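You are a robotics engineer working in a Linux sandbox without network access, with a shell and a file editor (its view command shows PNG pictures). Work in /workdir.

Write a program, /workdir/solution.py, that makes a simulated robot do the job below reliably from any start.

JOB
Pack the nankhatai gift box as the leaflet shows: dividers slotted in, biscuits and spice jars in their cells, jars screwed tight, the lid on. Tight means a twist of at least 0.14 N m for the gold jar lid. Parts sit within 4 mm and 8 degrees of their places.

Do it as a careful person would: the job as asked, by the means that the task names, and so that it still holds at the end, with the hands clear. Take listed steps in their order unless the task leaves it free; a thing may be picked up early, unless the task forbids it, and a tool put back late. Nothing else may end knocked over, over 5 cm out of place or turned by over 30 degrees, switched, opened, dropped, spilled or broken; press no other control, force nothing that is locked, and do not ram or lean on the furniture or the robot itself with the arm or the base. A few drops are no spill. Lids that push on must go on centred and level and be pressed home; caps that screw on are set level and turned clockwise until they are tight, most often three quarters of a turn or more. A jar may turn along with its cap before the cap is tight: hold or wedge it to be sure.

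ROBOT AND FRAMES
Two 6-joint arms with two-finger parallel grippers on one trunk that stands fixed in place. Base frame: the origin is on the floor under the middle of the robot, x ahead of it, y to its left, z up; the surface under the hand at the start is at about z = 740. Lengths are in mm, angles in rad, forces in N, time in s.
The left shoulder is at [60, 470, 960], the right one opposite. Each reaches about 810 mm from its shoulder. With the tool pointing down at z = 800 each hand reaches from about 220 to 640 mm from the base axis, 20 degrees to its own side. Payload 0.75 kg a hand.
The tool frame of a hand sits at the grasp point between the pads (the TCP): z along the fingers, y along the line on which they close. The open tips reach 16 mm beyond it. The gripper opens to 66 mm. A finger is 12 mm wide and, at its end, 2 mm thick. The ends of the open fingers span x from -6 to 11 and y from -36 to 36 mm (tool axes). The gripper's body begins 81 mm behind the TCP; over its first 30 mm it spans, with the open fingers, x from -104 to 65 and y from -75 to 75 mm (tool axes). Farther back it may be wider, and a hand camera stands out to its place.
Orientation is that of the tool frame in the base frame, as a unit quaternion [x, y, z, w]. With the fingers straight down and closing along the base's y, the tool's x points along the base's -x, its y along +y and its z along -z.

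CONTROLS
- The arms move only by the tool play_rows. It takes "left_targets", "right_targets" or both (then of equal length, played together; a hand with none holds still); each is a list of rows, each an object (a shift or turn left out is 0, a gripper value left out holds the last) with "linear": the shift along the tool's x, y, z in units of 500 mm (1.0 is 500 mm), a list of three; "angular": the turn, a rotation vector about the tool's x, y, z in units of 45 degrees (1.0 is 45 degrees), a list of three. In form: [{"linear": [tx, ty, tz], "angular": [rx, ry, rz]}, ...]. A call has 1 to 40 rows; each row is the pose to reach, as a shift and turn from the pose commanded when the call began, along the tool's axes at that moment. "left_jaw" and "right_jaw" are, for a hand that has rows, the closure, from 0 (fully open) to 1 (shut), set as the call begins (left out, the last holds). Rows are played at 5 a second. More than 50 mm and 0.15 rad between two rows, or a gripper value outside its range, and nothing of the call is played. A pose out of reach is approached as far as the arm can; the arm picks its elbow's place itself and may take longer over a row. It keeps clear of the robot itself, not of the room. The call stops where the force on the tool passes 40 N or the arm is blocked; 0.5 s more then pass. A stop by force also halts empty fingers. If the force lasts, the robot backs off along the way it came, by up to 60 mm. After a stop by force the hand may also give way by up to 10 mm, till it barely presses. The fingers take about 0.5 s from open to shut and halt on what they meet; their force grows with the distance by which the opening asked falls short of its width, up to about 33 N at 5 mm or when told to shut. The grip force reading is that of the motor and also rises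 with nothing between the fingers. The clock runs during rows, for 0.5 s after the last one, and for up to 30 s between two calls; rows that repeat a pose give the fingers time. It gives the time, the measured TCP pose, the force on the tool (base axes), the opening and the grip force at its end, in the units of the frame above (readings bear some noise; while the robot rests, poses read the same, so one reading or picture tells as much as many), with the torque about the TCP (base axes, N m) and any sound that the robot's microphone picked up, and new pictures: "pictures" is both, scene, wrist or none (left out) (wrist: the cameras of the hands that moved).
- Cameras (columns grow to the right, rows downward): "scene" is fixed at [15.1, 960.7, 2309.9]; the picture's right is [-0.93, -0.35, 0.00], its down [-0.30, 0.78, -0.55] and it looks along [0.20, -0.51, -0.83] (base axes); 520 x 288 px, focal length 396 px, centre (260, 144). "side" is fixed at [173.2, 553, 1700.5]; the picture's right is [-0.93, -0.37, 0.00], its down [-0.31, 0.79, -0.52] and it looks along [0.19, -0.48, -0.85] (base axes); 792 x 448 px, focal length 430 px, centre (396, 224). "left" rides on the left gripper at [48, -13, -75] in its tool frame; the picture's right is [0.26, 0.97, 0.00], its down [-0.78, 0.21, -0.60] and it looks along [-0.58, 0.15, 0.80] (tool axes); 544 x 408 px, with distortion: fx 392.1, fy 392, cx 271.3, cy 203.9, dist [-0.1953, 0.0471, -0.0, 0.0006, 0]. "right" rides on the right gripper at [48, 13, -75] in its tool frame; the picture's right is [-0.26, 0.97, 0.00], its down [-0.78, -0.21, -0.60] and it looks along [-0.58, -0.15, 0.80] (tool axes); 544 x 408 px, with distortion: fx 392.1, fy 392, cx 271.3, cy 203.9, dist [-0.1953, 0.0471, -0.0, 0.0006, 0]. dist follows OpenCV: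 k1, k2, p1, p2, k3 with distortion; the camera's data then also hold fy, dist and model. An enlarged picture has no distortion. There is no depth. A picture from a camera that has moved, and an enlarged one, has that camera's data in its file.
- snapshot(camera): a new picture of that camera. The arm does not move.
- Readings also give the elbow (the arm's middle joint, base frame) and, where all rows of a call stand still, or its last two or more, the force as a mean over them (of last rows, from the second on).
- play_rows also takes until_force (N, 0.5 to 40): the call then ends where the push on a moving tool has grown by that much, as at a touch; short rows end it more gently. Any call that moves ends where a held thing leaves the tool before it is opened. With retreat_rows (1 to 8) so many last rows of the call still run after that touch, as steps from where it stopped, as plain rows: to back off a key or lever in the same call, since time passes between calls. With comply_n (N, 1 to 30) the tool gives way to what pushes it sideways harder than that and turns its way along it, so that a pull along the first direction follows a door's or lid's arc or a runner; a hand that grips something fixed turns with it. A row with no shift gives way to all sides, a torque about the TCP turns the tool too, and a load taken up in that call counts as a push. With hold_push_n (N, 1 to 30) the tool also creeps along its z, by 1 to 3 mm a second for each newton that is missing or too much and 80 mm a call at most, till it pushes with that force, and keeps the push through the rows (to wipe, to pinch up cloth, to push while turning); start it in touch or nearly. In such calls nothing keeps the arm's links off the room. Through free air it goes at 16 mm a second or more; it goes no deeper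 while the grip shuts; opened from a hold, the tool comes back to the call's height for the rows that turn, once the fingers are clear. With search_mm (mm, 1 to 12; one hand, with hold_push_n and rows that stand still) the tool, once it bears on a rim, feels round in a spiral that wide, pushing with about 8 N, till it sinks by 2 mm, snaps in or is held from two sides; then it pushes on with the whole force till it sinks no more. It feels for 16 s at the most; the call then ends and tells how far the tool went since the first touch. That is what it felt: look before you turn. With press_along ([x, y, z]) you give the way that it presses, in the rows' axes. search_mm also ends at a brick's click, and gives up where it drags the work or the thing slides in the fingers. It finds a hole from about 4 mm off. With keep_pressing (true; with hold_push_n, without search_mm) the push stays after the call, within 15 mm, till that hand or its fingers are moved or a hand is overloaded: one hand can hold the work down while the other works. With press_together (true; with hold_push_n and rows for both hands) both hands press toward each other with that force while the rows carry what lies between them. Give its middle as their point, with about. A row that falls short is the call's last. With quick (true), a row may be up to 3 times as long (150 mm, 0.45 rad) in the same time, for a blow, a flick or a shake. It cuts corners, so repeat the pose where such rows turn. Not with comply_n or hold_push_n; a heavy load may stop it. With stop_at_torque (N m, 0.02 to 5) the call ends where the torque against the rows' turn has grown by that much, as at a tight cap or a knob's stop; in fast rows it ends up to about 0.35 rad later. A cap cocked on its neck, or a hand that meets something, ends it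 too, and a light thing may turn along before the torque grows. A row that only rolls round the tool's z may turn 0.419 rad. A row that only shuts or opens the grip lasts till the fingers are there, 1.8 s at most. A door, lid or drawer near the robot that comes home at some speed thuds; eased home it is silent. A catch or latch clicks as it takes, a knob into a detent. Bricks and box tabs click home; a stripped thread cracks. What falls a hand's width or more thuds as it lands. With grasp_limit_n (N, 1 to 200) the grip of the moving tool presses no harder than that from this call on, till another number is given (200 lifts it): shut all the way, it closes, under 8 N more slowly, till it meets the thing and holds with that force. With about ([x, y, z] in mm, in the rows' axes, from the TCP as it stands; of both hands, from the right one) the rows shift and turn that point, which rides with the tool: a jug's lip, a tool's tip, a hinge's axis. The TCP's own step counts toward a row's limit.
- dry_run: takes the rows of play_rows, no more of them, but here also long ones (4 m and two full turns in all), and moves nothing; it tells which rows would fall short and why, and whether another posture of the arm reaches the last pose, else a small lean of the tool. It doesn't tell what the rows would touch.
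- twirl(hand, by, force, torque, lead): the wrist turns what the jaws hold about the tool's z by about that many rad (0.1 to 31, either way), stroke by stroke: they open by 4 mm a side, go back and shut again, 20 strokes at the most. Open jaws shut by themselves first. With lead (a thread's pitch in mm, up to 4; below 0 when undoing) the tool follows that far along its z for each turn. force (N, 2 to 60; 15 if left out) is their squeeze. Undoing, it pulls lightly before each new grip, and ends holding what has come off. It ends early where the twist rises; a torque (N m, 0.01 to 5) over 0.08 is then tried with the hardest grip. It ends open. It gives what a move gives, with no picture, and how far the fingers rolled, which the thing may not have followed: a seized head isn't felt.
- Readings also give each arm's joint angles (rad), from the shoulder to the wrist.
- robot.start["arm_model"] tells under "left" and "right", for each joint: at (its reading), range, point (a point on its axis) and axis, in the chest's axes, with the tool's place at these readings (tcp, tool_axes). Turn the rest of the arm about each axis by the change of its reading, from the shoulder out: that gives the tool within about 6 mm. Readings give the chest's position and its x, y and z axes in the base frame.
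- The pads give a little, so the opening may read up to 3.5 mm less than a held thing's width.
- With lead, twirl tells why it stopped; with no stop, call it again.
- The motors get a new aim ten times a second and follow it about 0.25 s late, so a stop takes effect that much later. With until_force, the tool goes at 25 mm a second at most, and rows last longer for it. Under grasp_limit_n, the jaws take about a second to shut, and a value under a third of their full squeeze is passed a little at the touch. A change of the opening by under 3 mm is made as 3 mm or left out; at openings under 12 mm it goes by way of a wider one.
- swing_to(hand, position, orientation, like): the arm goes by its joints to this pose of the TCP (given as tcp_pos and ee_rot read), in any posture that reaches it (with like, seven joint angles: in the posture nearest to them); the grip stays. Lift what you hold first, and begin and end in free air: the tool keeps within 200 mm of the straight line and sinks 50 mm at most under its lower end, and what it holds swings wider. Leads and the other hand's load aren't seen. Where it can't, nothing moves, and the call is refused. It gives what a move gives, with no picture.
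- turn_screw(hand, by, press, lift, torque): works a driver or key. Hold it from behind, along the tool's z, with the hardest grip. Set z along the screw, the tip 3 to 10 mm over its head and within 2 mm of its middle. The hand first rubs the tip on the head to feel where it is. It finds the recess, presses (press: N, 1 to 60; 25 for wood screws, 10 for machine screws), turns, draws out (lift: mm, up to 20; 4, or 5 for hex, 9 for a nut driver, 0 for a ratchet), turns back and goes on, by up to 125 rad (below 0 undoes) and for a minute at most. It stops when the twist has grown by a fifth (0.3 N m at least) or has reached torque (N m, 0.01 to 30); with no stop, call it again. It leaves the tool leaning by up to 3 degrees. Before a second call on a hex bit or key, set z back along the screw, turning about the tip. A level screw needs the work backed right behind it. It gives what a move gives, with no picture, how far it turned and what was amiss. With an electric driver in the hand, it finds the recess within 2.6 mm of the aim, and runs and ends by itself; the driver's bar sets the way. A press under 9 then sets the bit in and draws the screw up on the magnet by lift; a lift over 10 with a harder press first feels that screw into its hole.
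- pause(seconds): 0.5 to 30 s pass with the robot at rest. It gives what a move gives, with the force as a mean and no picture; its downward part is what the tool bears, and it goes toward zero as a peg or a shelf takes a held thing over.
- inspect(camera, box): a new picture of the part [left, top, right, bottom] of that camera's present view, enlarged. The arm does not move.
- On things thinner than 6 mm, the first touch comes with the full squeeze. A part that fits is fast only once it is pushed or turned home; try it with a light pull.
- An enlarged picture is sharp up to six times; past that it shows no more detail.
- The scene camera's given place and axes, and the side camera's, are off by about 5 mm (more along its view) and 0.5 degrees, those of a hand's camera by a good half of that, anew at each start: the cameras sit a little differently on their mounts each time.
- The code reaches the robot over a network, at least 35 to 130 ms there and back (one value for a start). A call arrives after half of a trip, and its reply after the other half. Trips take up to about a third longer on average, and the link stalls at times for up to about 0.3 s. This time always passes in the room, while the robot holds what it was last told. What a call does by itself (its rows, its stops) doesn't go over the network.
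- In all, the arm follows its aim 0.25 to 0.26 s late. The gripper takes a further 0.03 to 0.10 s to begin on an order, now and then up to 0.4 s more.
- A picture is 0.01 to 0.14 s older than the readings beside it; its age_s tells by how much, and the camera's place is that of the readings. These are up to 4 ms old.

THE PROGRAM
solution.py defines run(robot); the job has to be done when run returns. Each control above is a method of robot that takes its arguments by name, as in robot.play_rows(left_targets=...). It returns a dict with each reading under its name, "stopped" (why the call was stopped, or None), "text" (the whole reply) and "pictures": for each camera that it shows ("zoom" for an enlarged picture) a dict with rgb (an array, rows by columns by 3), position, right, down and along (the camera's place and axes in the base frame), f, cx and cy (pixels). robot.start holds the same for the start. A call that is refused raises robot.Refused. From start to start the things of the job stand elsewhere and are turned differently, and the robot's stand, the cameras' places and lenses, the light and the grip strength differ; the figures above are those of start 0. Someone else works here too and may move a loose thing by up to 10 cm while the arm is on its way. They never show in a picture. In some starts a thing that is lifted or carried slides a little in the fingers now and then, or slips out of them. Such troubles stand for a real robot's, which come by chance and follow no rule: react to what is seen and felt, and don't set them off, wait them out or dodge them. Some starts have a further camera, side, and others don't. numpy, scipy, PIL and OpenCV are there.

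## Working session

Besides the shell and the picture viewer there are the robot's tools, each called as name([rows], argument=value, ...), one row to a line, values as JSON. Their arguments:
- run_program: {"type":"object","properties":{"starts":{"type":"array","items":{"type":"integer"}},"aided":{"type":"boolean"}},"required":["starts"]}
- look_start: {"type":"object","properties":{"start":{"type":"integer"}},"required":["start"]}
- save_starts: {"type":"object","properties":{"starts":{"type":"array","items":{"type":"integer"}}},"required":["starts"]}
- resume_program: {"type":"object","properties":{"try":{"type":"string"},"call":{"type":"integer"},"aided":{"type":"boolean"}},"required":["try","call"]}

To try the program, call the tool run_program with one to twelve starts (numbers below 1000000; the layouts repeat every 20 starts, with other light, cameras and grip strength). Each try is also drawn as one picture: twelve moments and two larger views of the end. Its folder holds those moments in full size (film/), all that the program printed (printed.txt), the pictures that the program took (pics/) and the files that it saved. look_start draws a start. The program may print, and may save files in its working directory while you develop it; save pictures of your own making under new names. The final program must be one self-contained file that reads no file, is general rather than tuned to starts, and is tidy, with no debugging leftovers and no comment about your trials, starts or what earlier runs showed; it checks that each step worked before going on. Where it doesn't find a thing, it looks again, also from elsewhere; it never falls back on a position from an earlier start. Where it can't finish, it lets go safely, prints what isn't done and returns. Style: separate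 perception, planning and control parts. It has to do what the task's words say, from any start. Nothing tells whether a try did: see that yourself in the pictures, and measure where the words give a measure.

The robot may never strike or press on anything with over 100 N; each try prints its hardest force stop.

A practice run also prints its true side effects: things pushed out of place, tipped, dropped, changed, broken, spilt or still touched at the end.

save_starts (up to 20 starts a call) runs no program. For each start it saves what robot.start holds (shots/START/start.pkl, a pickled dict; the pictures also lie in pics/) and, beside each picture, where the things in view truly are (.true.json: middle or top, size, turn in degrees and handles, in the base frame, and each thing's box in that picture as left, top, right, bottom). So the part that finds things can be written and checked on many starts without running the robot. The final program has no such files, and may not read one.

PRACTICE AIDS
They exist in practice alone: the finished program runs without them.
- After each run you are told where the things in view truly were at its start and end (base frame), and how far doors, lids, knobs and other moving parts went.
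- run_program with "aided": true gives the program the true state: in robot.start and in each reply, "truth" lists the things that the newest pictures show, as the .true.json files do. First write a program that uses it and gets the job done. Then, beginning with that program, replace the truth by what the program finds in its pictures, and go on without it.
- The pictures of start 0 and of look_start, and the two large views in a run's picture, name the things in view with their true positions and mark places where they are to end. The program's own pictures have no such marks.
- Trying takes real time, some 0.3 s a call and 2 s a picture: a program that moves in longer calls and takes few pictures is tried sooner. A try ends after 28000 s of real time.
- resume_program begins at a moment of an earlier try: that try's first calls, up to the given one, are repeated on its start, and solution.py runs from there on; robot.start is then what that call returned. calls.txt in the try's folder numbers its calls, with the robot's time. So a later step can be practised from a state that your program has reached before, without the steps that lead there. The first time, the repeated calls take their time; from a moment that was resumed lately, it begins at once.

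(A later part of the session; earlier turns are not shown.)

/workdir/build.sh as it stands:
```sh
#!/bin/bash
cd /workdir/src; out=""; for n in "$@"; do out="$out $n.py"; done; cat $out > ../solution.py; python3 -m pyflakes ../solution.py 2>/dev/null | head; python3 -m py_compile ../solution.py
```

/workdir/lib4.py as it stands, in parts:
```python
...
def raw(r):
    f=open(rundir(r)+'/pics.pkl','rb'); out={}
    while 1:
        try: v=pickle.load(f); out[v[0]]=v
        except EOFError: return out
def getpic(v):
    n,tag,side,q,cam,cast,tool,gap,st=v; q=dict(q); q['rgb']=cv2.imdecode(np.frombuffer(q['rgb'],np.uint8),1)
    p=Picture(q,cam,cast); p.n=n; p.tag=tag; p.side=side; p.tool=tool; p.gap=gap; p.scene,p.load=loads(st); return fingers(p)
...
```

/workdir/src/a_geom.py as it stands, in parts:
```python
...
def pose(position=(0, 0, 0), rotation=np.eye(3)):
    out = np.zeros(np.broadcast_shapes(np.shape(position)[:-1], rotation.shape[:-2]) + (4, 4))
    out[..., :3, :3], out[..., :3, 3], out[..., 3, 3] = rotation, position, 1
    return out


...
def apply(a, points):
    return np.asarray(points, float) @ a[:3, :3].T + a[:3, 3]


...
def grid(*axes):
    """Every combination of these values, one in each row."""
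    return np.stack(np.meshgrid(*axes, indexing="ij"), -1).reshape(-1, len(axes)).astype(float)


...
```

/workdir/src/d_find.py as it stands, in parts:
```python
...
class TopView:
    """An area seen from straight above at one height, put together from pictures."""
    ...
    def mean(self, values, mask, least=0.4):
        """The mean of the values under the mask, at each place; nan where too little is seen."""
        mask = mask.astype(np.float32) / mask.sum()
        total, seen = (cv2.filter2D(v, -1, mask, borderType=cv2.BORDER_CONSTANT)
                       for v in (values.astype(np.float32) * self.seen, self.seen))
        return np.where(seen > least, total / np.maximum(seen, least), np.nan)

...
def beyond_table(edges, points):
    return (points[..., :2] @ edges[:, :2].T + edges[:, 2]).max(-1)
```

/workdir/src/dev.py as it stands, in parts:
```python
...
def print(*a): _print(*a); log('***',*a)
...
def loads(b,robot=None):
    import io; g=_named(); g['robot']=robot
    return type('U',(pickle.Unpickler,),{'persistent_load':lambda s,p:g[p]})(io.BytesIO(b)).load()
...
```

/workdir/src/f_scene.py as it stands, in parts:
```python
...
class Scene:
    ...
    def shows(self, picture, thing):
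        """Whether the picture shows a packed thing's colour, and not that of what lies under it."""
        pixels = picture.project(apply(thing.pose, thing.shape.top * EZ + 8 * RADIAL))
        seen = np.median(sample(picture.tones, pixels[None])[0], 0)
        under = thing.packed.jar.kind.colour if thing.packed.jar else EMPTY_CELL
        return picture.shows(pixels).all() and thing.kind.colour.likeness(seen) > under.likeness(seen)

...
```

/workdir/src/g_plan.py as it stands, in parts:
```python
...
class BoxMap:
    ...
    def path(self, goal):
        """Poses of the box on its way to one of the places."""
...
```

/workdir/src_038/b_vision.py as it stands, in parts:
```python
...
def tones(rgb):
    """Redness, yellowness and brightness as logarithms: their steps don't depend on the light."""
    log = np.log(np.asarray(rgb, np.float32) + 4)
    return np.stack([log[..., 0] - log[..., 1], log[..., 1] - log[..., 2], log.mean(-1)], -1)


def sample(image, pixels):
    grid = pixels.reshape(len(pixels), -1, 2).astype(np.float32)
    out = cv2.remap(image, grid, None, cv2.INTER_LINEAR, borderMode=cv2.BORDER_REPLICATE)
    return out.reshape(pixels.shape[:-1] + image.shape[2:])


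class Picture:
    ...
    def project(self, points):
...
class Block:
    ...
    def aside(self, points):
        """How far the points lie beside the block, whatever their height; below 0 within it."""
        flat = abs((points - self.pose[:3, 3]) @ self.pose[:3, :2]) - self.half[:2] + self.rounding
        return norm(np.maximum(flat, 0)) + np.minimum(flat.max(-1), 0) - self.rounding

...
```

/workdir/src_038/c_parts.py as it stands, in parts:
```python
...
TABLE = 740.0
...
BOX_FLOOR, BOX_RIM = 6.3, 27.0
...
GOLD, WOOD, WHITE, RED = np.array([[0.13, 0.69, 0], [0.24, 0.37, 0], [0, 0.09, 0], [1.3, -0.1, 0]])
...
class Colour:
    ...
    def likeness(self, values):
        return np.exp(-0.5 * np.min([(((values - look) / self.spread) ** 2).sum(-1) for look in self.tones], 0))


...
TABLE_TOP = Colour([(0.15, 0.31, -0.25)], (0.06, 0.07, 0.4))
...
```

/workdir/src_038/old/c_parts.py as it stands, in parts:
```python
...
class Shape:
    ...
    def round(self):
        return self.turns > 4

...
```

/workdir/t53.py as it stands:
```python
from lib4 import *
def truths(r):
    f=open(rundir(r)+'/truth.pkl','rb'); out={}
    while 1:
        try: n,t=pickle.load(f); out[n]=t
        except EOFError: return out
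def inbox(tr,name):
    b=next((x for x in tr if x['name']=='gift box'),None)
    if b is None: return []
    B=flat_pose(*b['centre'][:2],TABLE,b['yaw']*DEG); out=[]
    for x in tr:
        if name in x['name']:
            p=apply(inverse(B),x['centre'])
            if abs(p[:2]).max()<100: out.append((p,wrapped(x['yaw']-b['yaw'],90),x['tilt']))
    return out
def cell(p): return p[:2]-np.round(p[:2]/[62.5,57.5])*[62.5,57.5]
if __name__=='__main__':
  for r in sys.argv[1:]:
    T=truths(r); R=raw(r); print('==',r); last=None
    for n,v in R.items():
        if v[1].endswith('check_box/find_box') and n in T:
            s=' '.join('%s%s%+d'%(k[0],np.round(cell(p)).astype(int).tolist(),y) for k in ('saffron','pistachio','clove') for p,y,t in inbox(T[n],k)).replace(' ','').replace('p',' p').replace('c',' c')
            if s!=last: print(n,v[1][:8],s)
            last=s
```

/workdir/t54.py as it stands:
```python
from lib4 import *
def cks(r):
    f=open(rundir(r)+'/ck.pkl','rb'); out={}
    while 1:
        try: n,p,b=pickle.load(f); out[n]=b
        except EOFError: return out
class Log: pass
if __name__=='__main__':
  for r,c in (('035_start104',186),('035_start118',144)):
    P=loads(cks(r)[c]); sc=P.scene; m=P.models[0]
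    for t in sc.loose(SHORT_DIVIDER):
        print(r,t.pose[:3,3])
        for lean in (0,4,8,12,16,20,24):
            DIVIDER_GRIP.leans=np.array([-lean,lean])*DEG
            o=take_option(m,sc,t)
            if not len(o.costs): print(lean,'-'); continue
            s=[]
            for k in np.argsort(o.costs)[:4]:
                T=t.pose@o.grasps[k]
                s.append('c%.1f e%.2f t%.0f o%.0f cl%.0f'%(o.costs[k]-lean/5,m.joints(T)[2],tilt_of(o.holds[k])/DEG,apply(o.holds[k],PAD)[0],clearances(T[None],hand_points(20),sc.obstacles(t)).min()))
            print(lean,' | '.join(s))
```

```bash
cd /workdir; sed -n 506,595p runs/040_start173/dev.txt | grep -v "in box" | cut -c1-130 | head -70; python3 - <<'EOF'
from t53 import *
T=truths('040_start173'); n=max(T)
for x in T[n]: print(x['name'],x['centre'],x.get('tilt'))
EOF
```

```text
STEP 16 cardamom biscuit in its place call 678 t 1175 real 2385
  locate right cardamom biscuit [ 386.5 -183.8  749.4]
  p144 resting 90/96 [-0.1 0.8 -0.9 -0.0 -0.0 0.0] z 748.5
  p145 refit cardamom biscuit 91/96 [0.7 -0.2 0.5 0.0 0.1 -0.0] 
     move c683 [-1.9 -1.1 -2.0 -0.1 0.4 0.1] e1.47 tilt 18 gap 62.9
     move c684 [0.5 0.2 1.7 -0.2 0.3 -0.1] e1.46 tilt 18 gap 62.9
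*** Trouble: the right hand has shut to 41.4 mm instead of 49 mm.
  p146 box 348/494 w0.64 [-0.7 -0.7 0.6 0.2 0.0 -0.0] 
  p147 box 177/232 w0.69 [0.6 -0.1 -0.2 0.2 -0.2 -0.0] 
  p148 box 204/266 w0.72 [-0.3 0.0 0.2 0.1 -0.0 -0.1] 
  p149 box 169/235 w0.59 [-0.1 -0.1 0.3 -0.0 -0.1 0.1] 
*** The clove jar isn't in its place.
STEP 6 clove jar in its place call 699 t 1209 real 2433
  locate right clove jar [335.3  11.4 746.3]
  p150 resting 52/72 [1.4 1.1 -3.3 0.0 0.0 10.4] z 742.9
  p151 box 223/275 w0.74 [0.2 1.0 0.4 0.1 -0.1 -0.2] 
  p151 refit clove jar 46/78 [-0.1 -0.1 0.7 0.0 -0.3 -9.8] 
  p152 box 191/251 w0.72 [0.2 -0.5 0.3 0.0 -0.1 0.0] 
  p152 refit clove jar 56/76 [0.0 -0.4 1.3 0.6 -0.9 -0.6] 
     move c707 [-0.1 0.1 -0.5 -0.2 0.1 -0.2] e1.01 tilt 1 gap 54.0
     move c708 [-0.5 -0.3 3.3 0.4 -0.3 -0.0] e1.04 tilt 1 gap 54.0
     shut c709 40.3 [-0.2 -0.7 -0.8 -0.1 0.1 0.1]
     move c710 [-0.2 1.2 -1.1 -0.1 0.2 0.2] e1.05 tilt 2 gap 40.3
     move c711 [-0.7 -1.1 -0.9 -0.1 0.1 -0.2] e1.07 tilt 2 gap 40.3
     move c712 [-0.4 -1.0 -0.3 -0.2 0.2 0.3] e1.07 tilt 2 gap 40.3
     move c715 [-0.0 0.3 -2.3 -0.1 0.1 -0.3] e1.04 tilt 2 gap 54.0
  p153 box 374/454 w0.78 [-0.1 0.6 0.1 0.1 -0.1 0.1] 
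  p154 box 266/337 w0.77 [0.2 -0.3 0.3 0.1 -0.1 -0.1] 
STEP 16 cardamom biscuit in its place call 719 t 1240 real 2494
  locate right cardamom biscuit [ 387.1 -183.2  749. ]
  p155 resting 90/96 [-0.1 -1.3 -0.4 0.0 -0.0 0.0] z 748.6
  p156 refit cardamom biscuit 85/96 [0.3 -0.1 0.5 -0.0 0.0 0.0] 
     move c724 [-0.0 0.7 -0.2 0.1 -0.2 -0.1] e1.47 tilt 18 gap 62.2
     move c725 [-1.2 -0.7 -1.4 -0.1 0.4 -0.1] e1.47 tilt 18 gap 62.2
     shut c726 47.4 [0.0 -1.0 -1.4 0.0 0.2 0.1]
   !! 727 stopped in row 5 (right hand): the held thing left the tool; the commanded pose is now the measured one ['stopped in row
*** Trouble: stopped in row 5 (right hand): the held thing left the tool; the commanded pose is now the measured one.
  p157 box 340/497 w0.62 [-0.8 -0.5 0.5 0.2 0.0 0.2] 
STEP 16 cardamom biscuit in its place call 735 t 1267 real 2526
  locate right cardamom biscuit [ 386.3 -188.4  749.2]
  p158 resting 91/96 [-0.9 0.0 -0.3 0.0 -0.0 0.1] z 748.9
  p159 refit cardamom biscuit 86/96 [0.3 0.0 0.2 -0.0 0.1 0.0] 
     move c741 [-0.9 -0.8 -0.5 -0.1 0.2 -0.2] e1.49 tilt 18 gap 62.9
     move c742 [-0.4 -0.5 -0.3 -0.1 0.2 -0.3] e1.49 tilt 18 gap 62.9
     shut c743 47.4 [-0.3 -0.2 -0.4 0.0 0.1 -0.0]
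     move c744 [-2.2 -0.7 -3.1 -0.1 0.7 0.4] e1.48 tilt 18 gap 47.4
  p160 held 63/83 63/83 61/83 61/83 [1.1 -0.1 0.3 -0.0 -0.0 -0.0] 
  p160 box 67/69 w0.87 [0.6 0.2 1.0 0.0 -0.1 0.1] 
     move c748 [0.3 -1.1 -2.8 -0.1 0.2 0.1] e0.80 tilt 18 gap 47.4
     move c749 [1.1 -0.3 2.3 -0.3 0.0 -0.2] e0.78 tilt 18 gap 47.4
     move c750 [0.6 -0.2 -4.3 0.1 -0.0 0.2] e0.80 tilt 18 gap 47.4
     move c751 [-0.0 0.7 1.1 -0.0 -0.2 0.0] e0.80 tilt 18 gap 47.4
     move c752 [-0.6 1.0 0.7 -0.1 0.0 0.0] e0.79 tilt 18 gap 47.4
  lower 6.2 [-0.6 0.9 6.2 -0.1 0.0 0.0]
  p161 box 350/436 w0.76 [0.3 -0.0 -0.1 0.0 -0.2 -0.3] 
  p162 box 182/252 w0.66 [-0.3 0.3 0.5 0.0 -0.1 -0.1] 
STEP 13 cocoa biscuit in its place call 759 t 1316 real 2585
gift box [331.0, 72.0, 753.0] 0
long divider [360.0, 72.0, 756.0] 0
long divider [302.0, 71.0, 756.0] 0
short divider [330.0, 103.0, 756.0] 180
short divider [332.0, 40.0, 756.0] 180
square saffron jar [330.0, 134.0, 768.0] 0
square pistachio jar [331.0, 71.0, 768.0] 0
square clove jar [332.0, 7.0, 768.0] 0
cardamom biscuit case [271.0, 134.0, 762.0] 0
rose biscuit case [390.0, 74.0, 762.0] 0
cocoa biscuit case [274.0, 6.0, 762.0] 0
cocoa biscuit case [386.0, 135.0, 762.0] 0
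rose biscuit case [273.0, 70.0, 762.0] 0
cardamom biscuit case [392.0, 10.0, 762.0] 0
gift box lid [331.0, 70.0, 784.0] 0
gold jar lid [332.0, 7.0, 787.0] 0
```

```bash
cd /workdir; cat > t69.py <<'EOF'
from t54 import *
r=sys.argv[1]; K=cks(r); R=raw(r); P=loads(K[min(K)]); sc=P.scene
ps=[getpic(v) for v in R.values() if v[1]=='survey'][:18]
print([a.cast for a in P.arms]); print(sc.edges.round(2)[:,:].tolist()[:30]); print([(b.pose[:3,3].round(),b.half.round()) for b in sc.fixtures])
v=TopView(ps,TABLE+3); t=v.tones; g=np.exp(t[...,2]); lg=t[...,2]-(t[...,0]*-1+t[...,1]*1)/3*0
r_=t[...,2]+(2*t[...,0]+t[...,1])/3; g_=r_-t[...,0]; b_=g_-t[...,1]
im=np.clip(np.exp(np.stack([b_,g_,r_],-1))*230,0,255).astype(np.uint8)
m=(TABLE_TOP.likeness(t)>0.3)[...,None]*np.uint8(255)*np.ones(3,np.uint8)
o=im.copy(); o[beyond_table(sc.edges,v.points)>0]//=3
for b in sc.fixtures: o[abs(b.aside(v.points))<2]=(0,255,0)
cv2.imwrite('v/o.png',cv2.resize(np.vstack([o[::-1,::-1],m[::-1,::-1]]),None,fx=1.6,fy=1.6))
for y in (-500,-450,-60,150,520): print(y,[t[(x-180)//2,(y+680)//2].round(2).tolist() for x in (300,450,650)])
EOF
python3 t69.py 040_start160
```

```text
[array([ 0. , -0. ,  5.4], dtype=float32), array([0. , 0.1, 5.5], dtype=float32)]
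[[0.0, 1.0, -678.0], [1.0, -0.0, -818.0], [0.71, 0.71, -1055.0], [0.22, -0.98, -175.48], [0.83, -0.56, -517.13], [0.74, -0.67, -445.62], [-1.0, 0.0, 244.0], [-1.0, 0.0, 243.45], [-0.71, 0.71, -299.81], [-0.73, -0.68, 197.12], [-1.0, 0.03, 225.66], [-1.0, 0.07, 204.61], [-1.0, -0.07, 247.18], [-0.89, -0.45, 231.66]]
[(array([455., 301., 744.]), array([120., 166.,   4.])), (array([713., 222., 890.]), array([ 97.,  39., 150.]))]
-500 [[0.36000001430511475, 0.3199999928474426, -0.6100000143051147], [0.3400000035762787, 0.3199999928474426, -0.5799999833106995], [0.3700000047683716, 0.3400000035762787, -0.6800000071525574]]
-450 [[0.3799999952316284, 0.3199999928474426, -0.6399999856948853], [0.38999998569488525, 0.3199999928474426, -0.6499999761581421], [0.36000001430511475, 0.3400000035762787, -0.6800000071525574]]
-60 [[0.28999999165534973, 0.2800000011920929, -0.5400000214576721], [0.20999999344348907, 0.1899999976158142, -0.36000001430511475], [0.30000001192092896, 0.3799999952316284, -0.3199999928474426]]
150 [[0.20000000298023224, 0.25999999046325684, -0.46000000834465027], [0.25999999046325684, 0.3799999952316284, -0.4300000071525574], [0.1899999976158142, 0.3499999940395355, -0.3100000023841858]]
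520 [[0.17000000178813934, 0.3100000023841858, -0.4000000059604645], [0.17000000178813934, 0.3700000047683716, -0.17000000178813934], [0.17000000178813934, 0.33000001311302185, -0.28999999165534973]]
```

View /workdir/v/o.png

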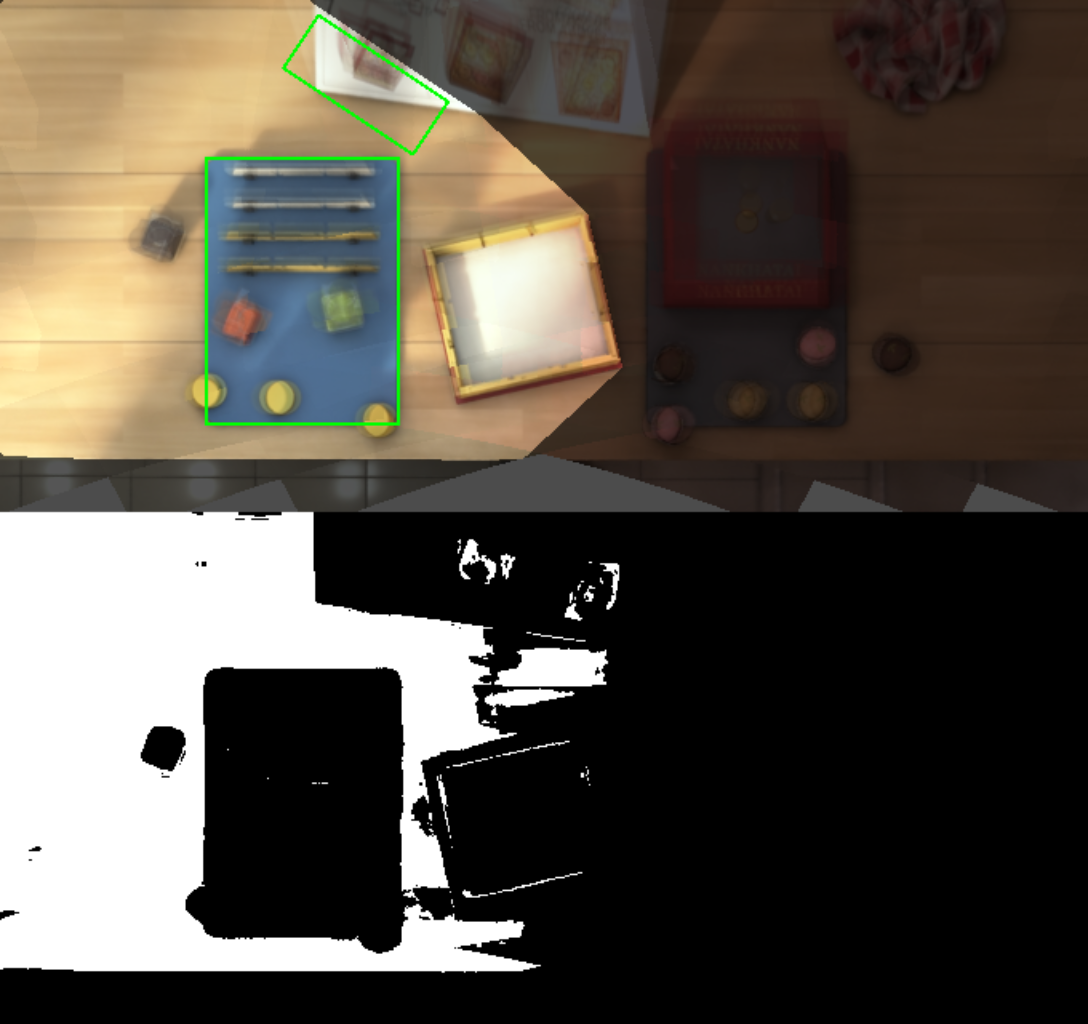

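```bash
cd /workdir; cat > t70.py <<'EOF'
from t54 import *
import os
for d in sorted(glob.glob('/workdir/runs/03[589]_*')+glob.glob('/workdir/runs/040_*')):
    r=os.path.basename(d)
    try: K=cks(r); R=raw(r); P=loads(K[min(K)])
    except Exception as e: continue
    sc=P.scene; s=r[4:]
    for arm in P.arms:
        ps=[getpic(v) for v in R.values() if v[1]=='sight_box' and v[2]==arm.side][-11:]
        rgb=[]
        for p in ps:
            px=p.project(apply(sc.box, grid(range(-60, 61, 10), range(-55, 56, 10), [BOX_FLOOR]))); rgb.append(sample(p.rgb,px[None])[0][p.shows(px)])
        rgb=np.vstack(rgb); ok=rgb.max(1)<245
        cu=np.median(tones(rgb[ok]),0)-WHITE if ok.any() else np.zeros(3)
        sv=[getpic(v) for v in R.values() if v[1]=='survey' and v[2]==arm.side][:9]
        v=TopView(sv,TABLE+3,np.array([[260,-600],[700,600]]),5); t=v.tones[v.seen>0]; m=np.median(t,0)
        for _ in range(4): m=np.median(t[np.all(abs(t-m)[:,:2]<.1,1)],0)
        s+='  | clip %.2f dcast %5.2f %5.2f %5.2f wood %.2f %.2f %.2f'%(1-ok.mean(),*(cu-arm.cast),*m)
    print(s)
EOF
python3 t70.py
```

```text
start103  | clip 0.00 dcast  0.00  0.00 -0.01 wood 0.15 0.31 -0.30  | clip 0.80 dcast  0.00  0.00 -0.07 wood 0.16 0.31 -0.54
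start104  | clip 0.00 dcast  0.00 -0.00  0.00 wood 0.04 0.11 -0.36  | clip 0.00 dcast  0.00 -0.00 -0.00 wood 0.04 0.12 -0.55
start107  | clip 0.00 dcast -0.00  0.00 -0.01 wood 0.00 0.08 -0.25  | clip 0.04 dcast  0.00 -0.00 -0.01 wood 0.17 0.33 -0.56
start110  | clip 0.00 dcast -0.00  0.00  0.00 wood 0.17 0.32 -0.33  | clip 0.01 dcast -0.00 -0.00 -0.00 wood 0.18 0.33 -0.51
start111  | clip 0.00 dcast  0.00 -0.00 -0.01 wood 0.16 0.30 -0.38  | clip 0.05 dcast  0.00  0.00 -0.00 wood 0.17 0.33 -0.56
start115  | clip 0.00 dcast  0.00 -0.00  0.00 wood 0.16 0.31 -0.34  | clip 0.00 dcast -0.00  0.00 -0.00 wood 0.16 0.31 -0.53
start116  | clip 0.00 dcast  0.00 -0.00 -0.01 wood 0.16 0.32 -0.33  | clip 0.00 dcast  0.00 -0.00 -0.00 wood 0.16 0.33 -0.53
start118  | clip 0.00 dcast  0.00  0.00  0.00 wood 0.05 0.14 -0.48  | clip 0.00 dcast  0.00  0.00 -0.00 wood 0.06 0.14 -0.72
start121  | clip 0.00 dcast -0.00  0.00 -0.00 wood 0.16 0.30 -0.29  | clip 0.00 dcast  0.00  0.00 -0.00 wood 0.16 0.32 -0.51
start123  | clip 0.00 dcast  0.00  0.00 -0.00 wood 0.16 0.30 -0.31  | clip 0.00 dcast  0.00 -0.00  0.00 wood 0.16 0.31 -0.51
start124  | clip 0.00 dcast  0.00 -0.00 -0.00 wood 0.05 0.12 -0.41  | clip 0.00 dcast -0.00  0.00 -0.00 wood 0.04 0.12 -0.57
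start127  | clip 0.00 dcast  0.00 -0.00 -0.01 wood 0.00 0.09 -0.20  | clip 0.00 dcast -0.00  0.00 -0.00 wood 0.17 0.33 -0.58
start135  | clip 0.00 dcast  0.00 -0.00  0.00 wood 0.16 0.30 -0.32  | clip 0.00 dcast  0.00 -0.00 -0.00 wood 0.16 0.32 -0.52
start136  | clip 0.00 dcast -0.00  0.00 -0.01 wood 0.16 0.31 -0.36  | clip 0.00 dcast -0.00  0.00 -0.00 wood 0.17 0.33 -0.60
start137  | clip 0.00 dcast  0.00 -0.00 -0.00 wood 0.14 0.31 -0.33  | clip 0.02 dcast -0.00  0.00 -0.00 wood 0.17 0.31 -0.49
start138  | clip 0.00 dcast -0.00  0.00 -0.01 wood 0.04 0.12 -0.48  | clip 0.00 dcast  0.00 -0.00 -0.00 wood 0.05 0.12 -0.66
start141  | clip 0.00 dcast  0.00  0.00  0.00 wood 0.16 0.31 -0.27  | clip 0.00 dcast -0.00  0.00 -0.00 wood 0.16 0.31 -0.54
start147  | clip 0.00 dcast -0.00  0.00 -0.00 wood 0.00 0.09 -0.22  | clip 0.00 dcast  0.00 -0.00 -0.00 wood 0.17 0.33 -0.57
start150  | clip 0.00 dcast  0.00 -0.00 -0.00 wood 0.16 0.30 -0.28  | clip 0.00 dcast  0.00 -0.00  0.00 wood 0.16 0.31 -0.47
start155  | clip 0.08 dcast  0.00 -0.00 -0.01 wood 0.16 0.30 -0.39  | clip 0.00 dcast  0.00 -0.00 -0.00 wood 0.17 0.32 -0.55
start156  | clip 0.00 dcast  0.00  0.00 -0.01 wood 0.17 0.32 -0.36  | clip 0.00 dcast -0.00 -0.00 -0.00 wood 0.19 0.34 -0.51
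start157  | clip 0.00 dcast  0.00 -0.00  0.01 wood 0.16 0.31 -0.25  | clip 0.00 dcast  0.00  0.00 -0.00 wood 0.02 0.10 -0.56
start158  | clip 0.00 dcast -0.00  0.00  0.00 wood 0.05 0.12 -0.46  | clip 0.00 dcast -0.00  0.00 -0.00 wood 0.05 0.13 -0.63
start160  | clip 0.20 dcast  0.00  0.00 -0.05 wood 0.17 0.33 -0.43  | clip 0.98 dcast  0.22 -0.00 -0.20 wood 0.38 0.33 -0.65
start162  | clip 0.00 dcast -0.00 -0.00 -0.01 wood 0.16 0.31 -0.34  | clip 0.00 dcast -0.01  0.00 -0.00 wood 0.16 0.32 -0.57
start163  | clip 0.00 dcast -0.00  0.00  0.00 wood 0.15 0.30 -0.27  | clip 0.00 dcast -0.00  0.00 -0.00 wood 0.16 0.33 -0.53
start165  | clip 0.00 dcast -0.00  0.00 -0.00 wood 0.15 0.30 -0.34  | clip 0.00 dcast  0.00  0.00 -0.00 wood 0.16 0.32 -0.61
start166  | clip 0.00 dcast -0.00 -0.00 -0.01 wood 0.16 0.30 -0.34  | clip 0.00 dcast -0.00  0.00 -0.00 wood 0.17 0.32 -0.51
start168  | clip 0.00 dcast -0.00  0.00  0.00 wood 0.16 0.31 -0.34  | clip 0.00 dcast  0.00 -0.00 -0.00 wood 0.17 0.33 -0.50
start169  | clip 0.00 dcast  0.00 -0.00 -0.01 wood 0.16 0.31 -0.32  | clip 0.00 dcast -0.00 -0.00 -0.00 wood 0.17 0.32 -0.55
start171  | clip 0.00 dcast  0.00 -0.00 -0.02 wood 0.16 0.30 -0.39  | clip 0.00 dcast  0.00  0.00 -0.00 wood 0.16 0.32 -0.55
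start172  | clip 0.00 dcast  0.00 -0.00 -0.00 wood 0.16 0.31 -0.34  | clip 0.00 dcast  0.00 -0.00 -0.00 wood 0.17 0.32 -0.53
start173  | clip 0.00 dcast -0.00  0.00 -0.00 wood 0.16 0.30 -0.40  | clip 0.00 dcast  0.00 -0.00 -0.00 wood 0.17 0.32 -0.59
start174  | clip 0.00 dcast -0.00 -0.00  0.01 wood 0.16 0.31 -0.30  | clip 0.00 dcast -0.00  0.00 -0.00 wood 0.17 0.33 -0.49
start179  | clip 0.00 dcast  0.00  0.00 -0.01 wood 0.16 0.31 -0.35  | clip 0.00 dcast  0.00 -0.00  0.00 wood 0.17 0.32 -0.52
```

```bash
cd /workdir; ls; wc -l src/*; cat b.sh; ls runs | tail -30
```

```text
__pycache__
b.sh
build.sh
cases.pkl
crop.py
crops.py
e.py
e1.py
e10.py
e11.py
e2.py
e3.py
e4.py
e5.py
err.pkl
ev.py
fit1.pkl
fit2.pkl
kin.py
kin_test.py
lg.sh
lib0.py
lib1.py
lib2.py
lib3.py
lib4.py
mont.py
pics
run.txt
runs
shots
show.py
show_truth.py
show_truth2.py
solution.py
src
src_031
src_037
src_038
start0
sub.py
t1.py
t10.py
t11.py
t12.py
t13.py
t14.py
t15.py
t2.py
t20.py
t21.py
t22.py
t23.py
t24.py
t25.py
t26.py
t27.py
t28.py
t29.py
t3.py
t30.py
t31.py
t32.py
t33.py
t34.py
t35.py
t36.py
t37.py
t38.py
t4.py
t40.py
t41.py
t42.py
t43.py
t44.py
t45.py
t46.py
t47.py
t48.py
t49.py
t5.py
t50.py
t51.py
t52.py
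t53.py
t54.py
t55.py
t56.py
t57.py
t58.py
t59.py
t6.py
t60.py
t61.py
t62.py
t63.py
t64.py
t65.py
t66.py
t67.py
t68.py
t69.py
t7.py
t70.py
t8.py
t9.py
truth_all.pkl
v
views.py
vis0.py
x1.sh
x2.sh
x3.sh
    168 src/a_geom.py
    218 src/b_vision.py
    281 src/c_parts.py
    208 src/d_find.py
    110 src/dev.py
     75 src/e_calib.py
    254 src/f_scene.py
    351 src/g_plan.py
    163 src/h_arm.py
    479 src/i_job.py
      0 src/old
   2307 total
#!/bin/bash
# ./b.sh [run call]: development build;  ./b.sh final
cd /workdir
if [ "$1" = final ]; then ./build.sh a_geom b_vision c_parts d_find e_calib f_scene g_plan h_arm i_job; exit; fi
./build.sh a_geom b_vision c_parts d_find e_calib f_scene g_plan h_arm i_job dev
[ -n "$1" ] && sed -i "s/^RESUME=None/RESUME=('$1',$2)/" solution.py
exit 0
036_start107
037_start107
038_start121
038_start123
038_start124
038_start127
038_start135
038_start136
038_start137
038_start138
039_start141
039_start147
039_start150
039_start151
039_start155
039_start156
039_start157
039_start158
040_start160
040_start162
040_start163
040_start165
040_start166
040_start168
040_start169
040_start171
040_start172
040_start173
040_start174
040_start179wc: src/old: Is a directory
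```

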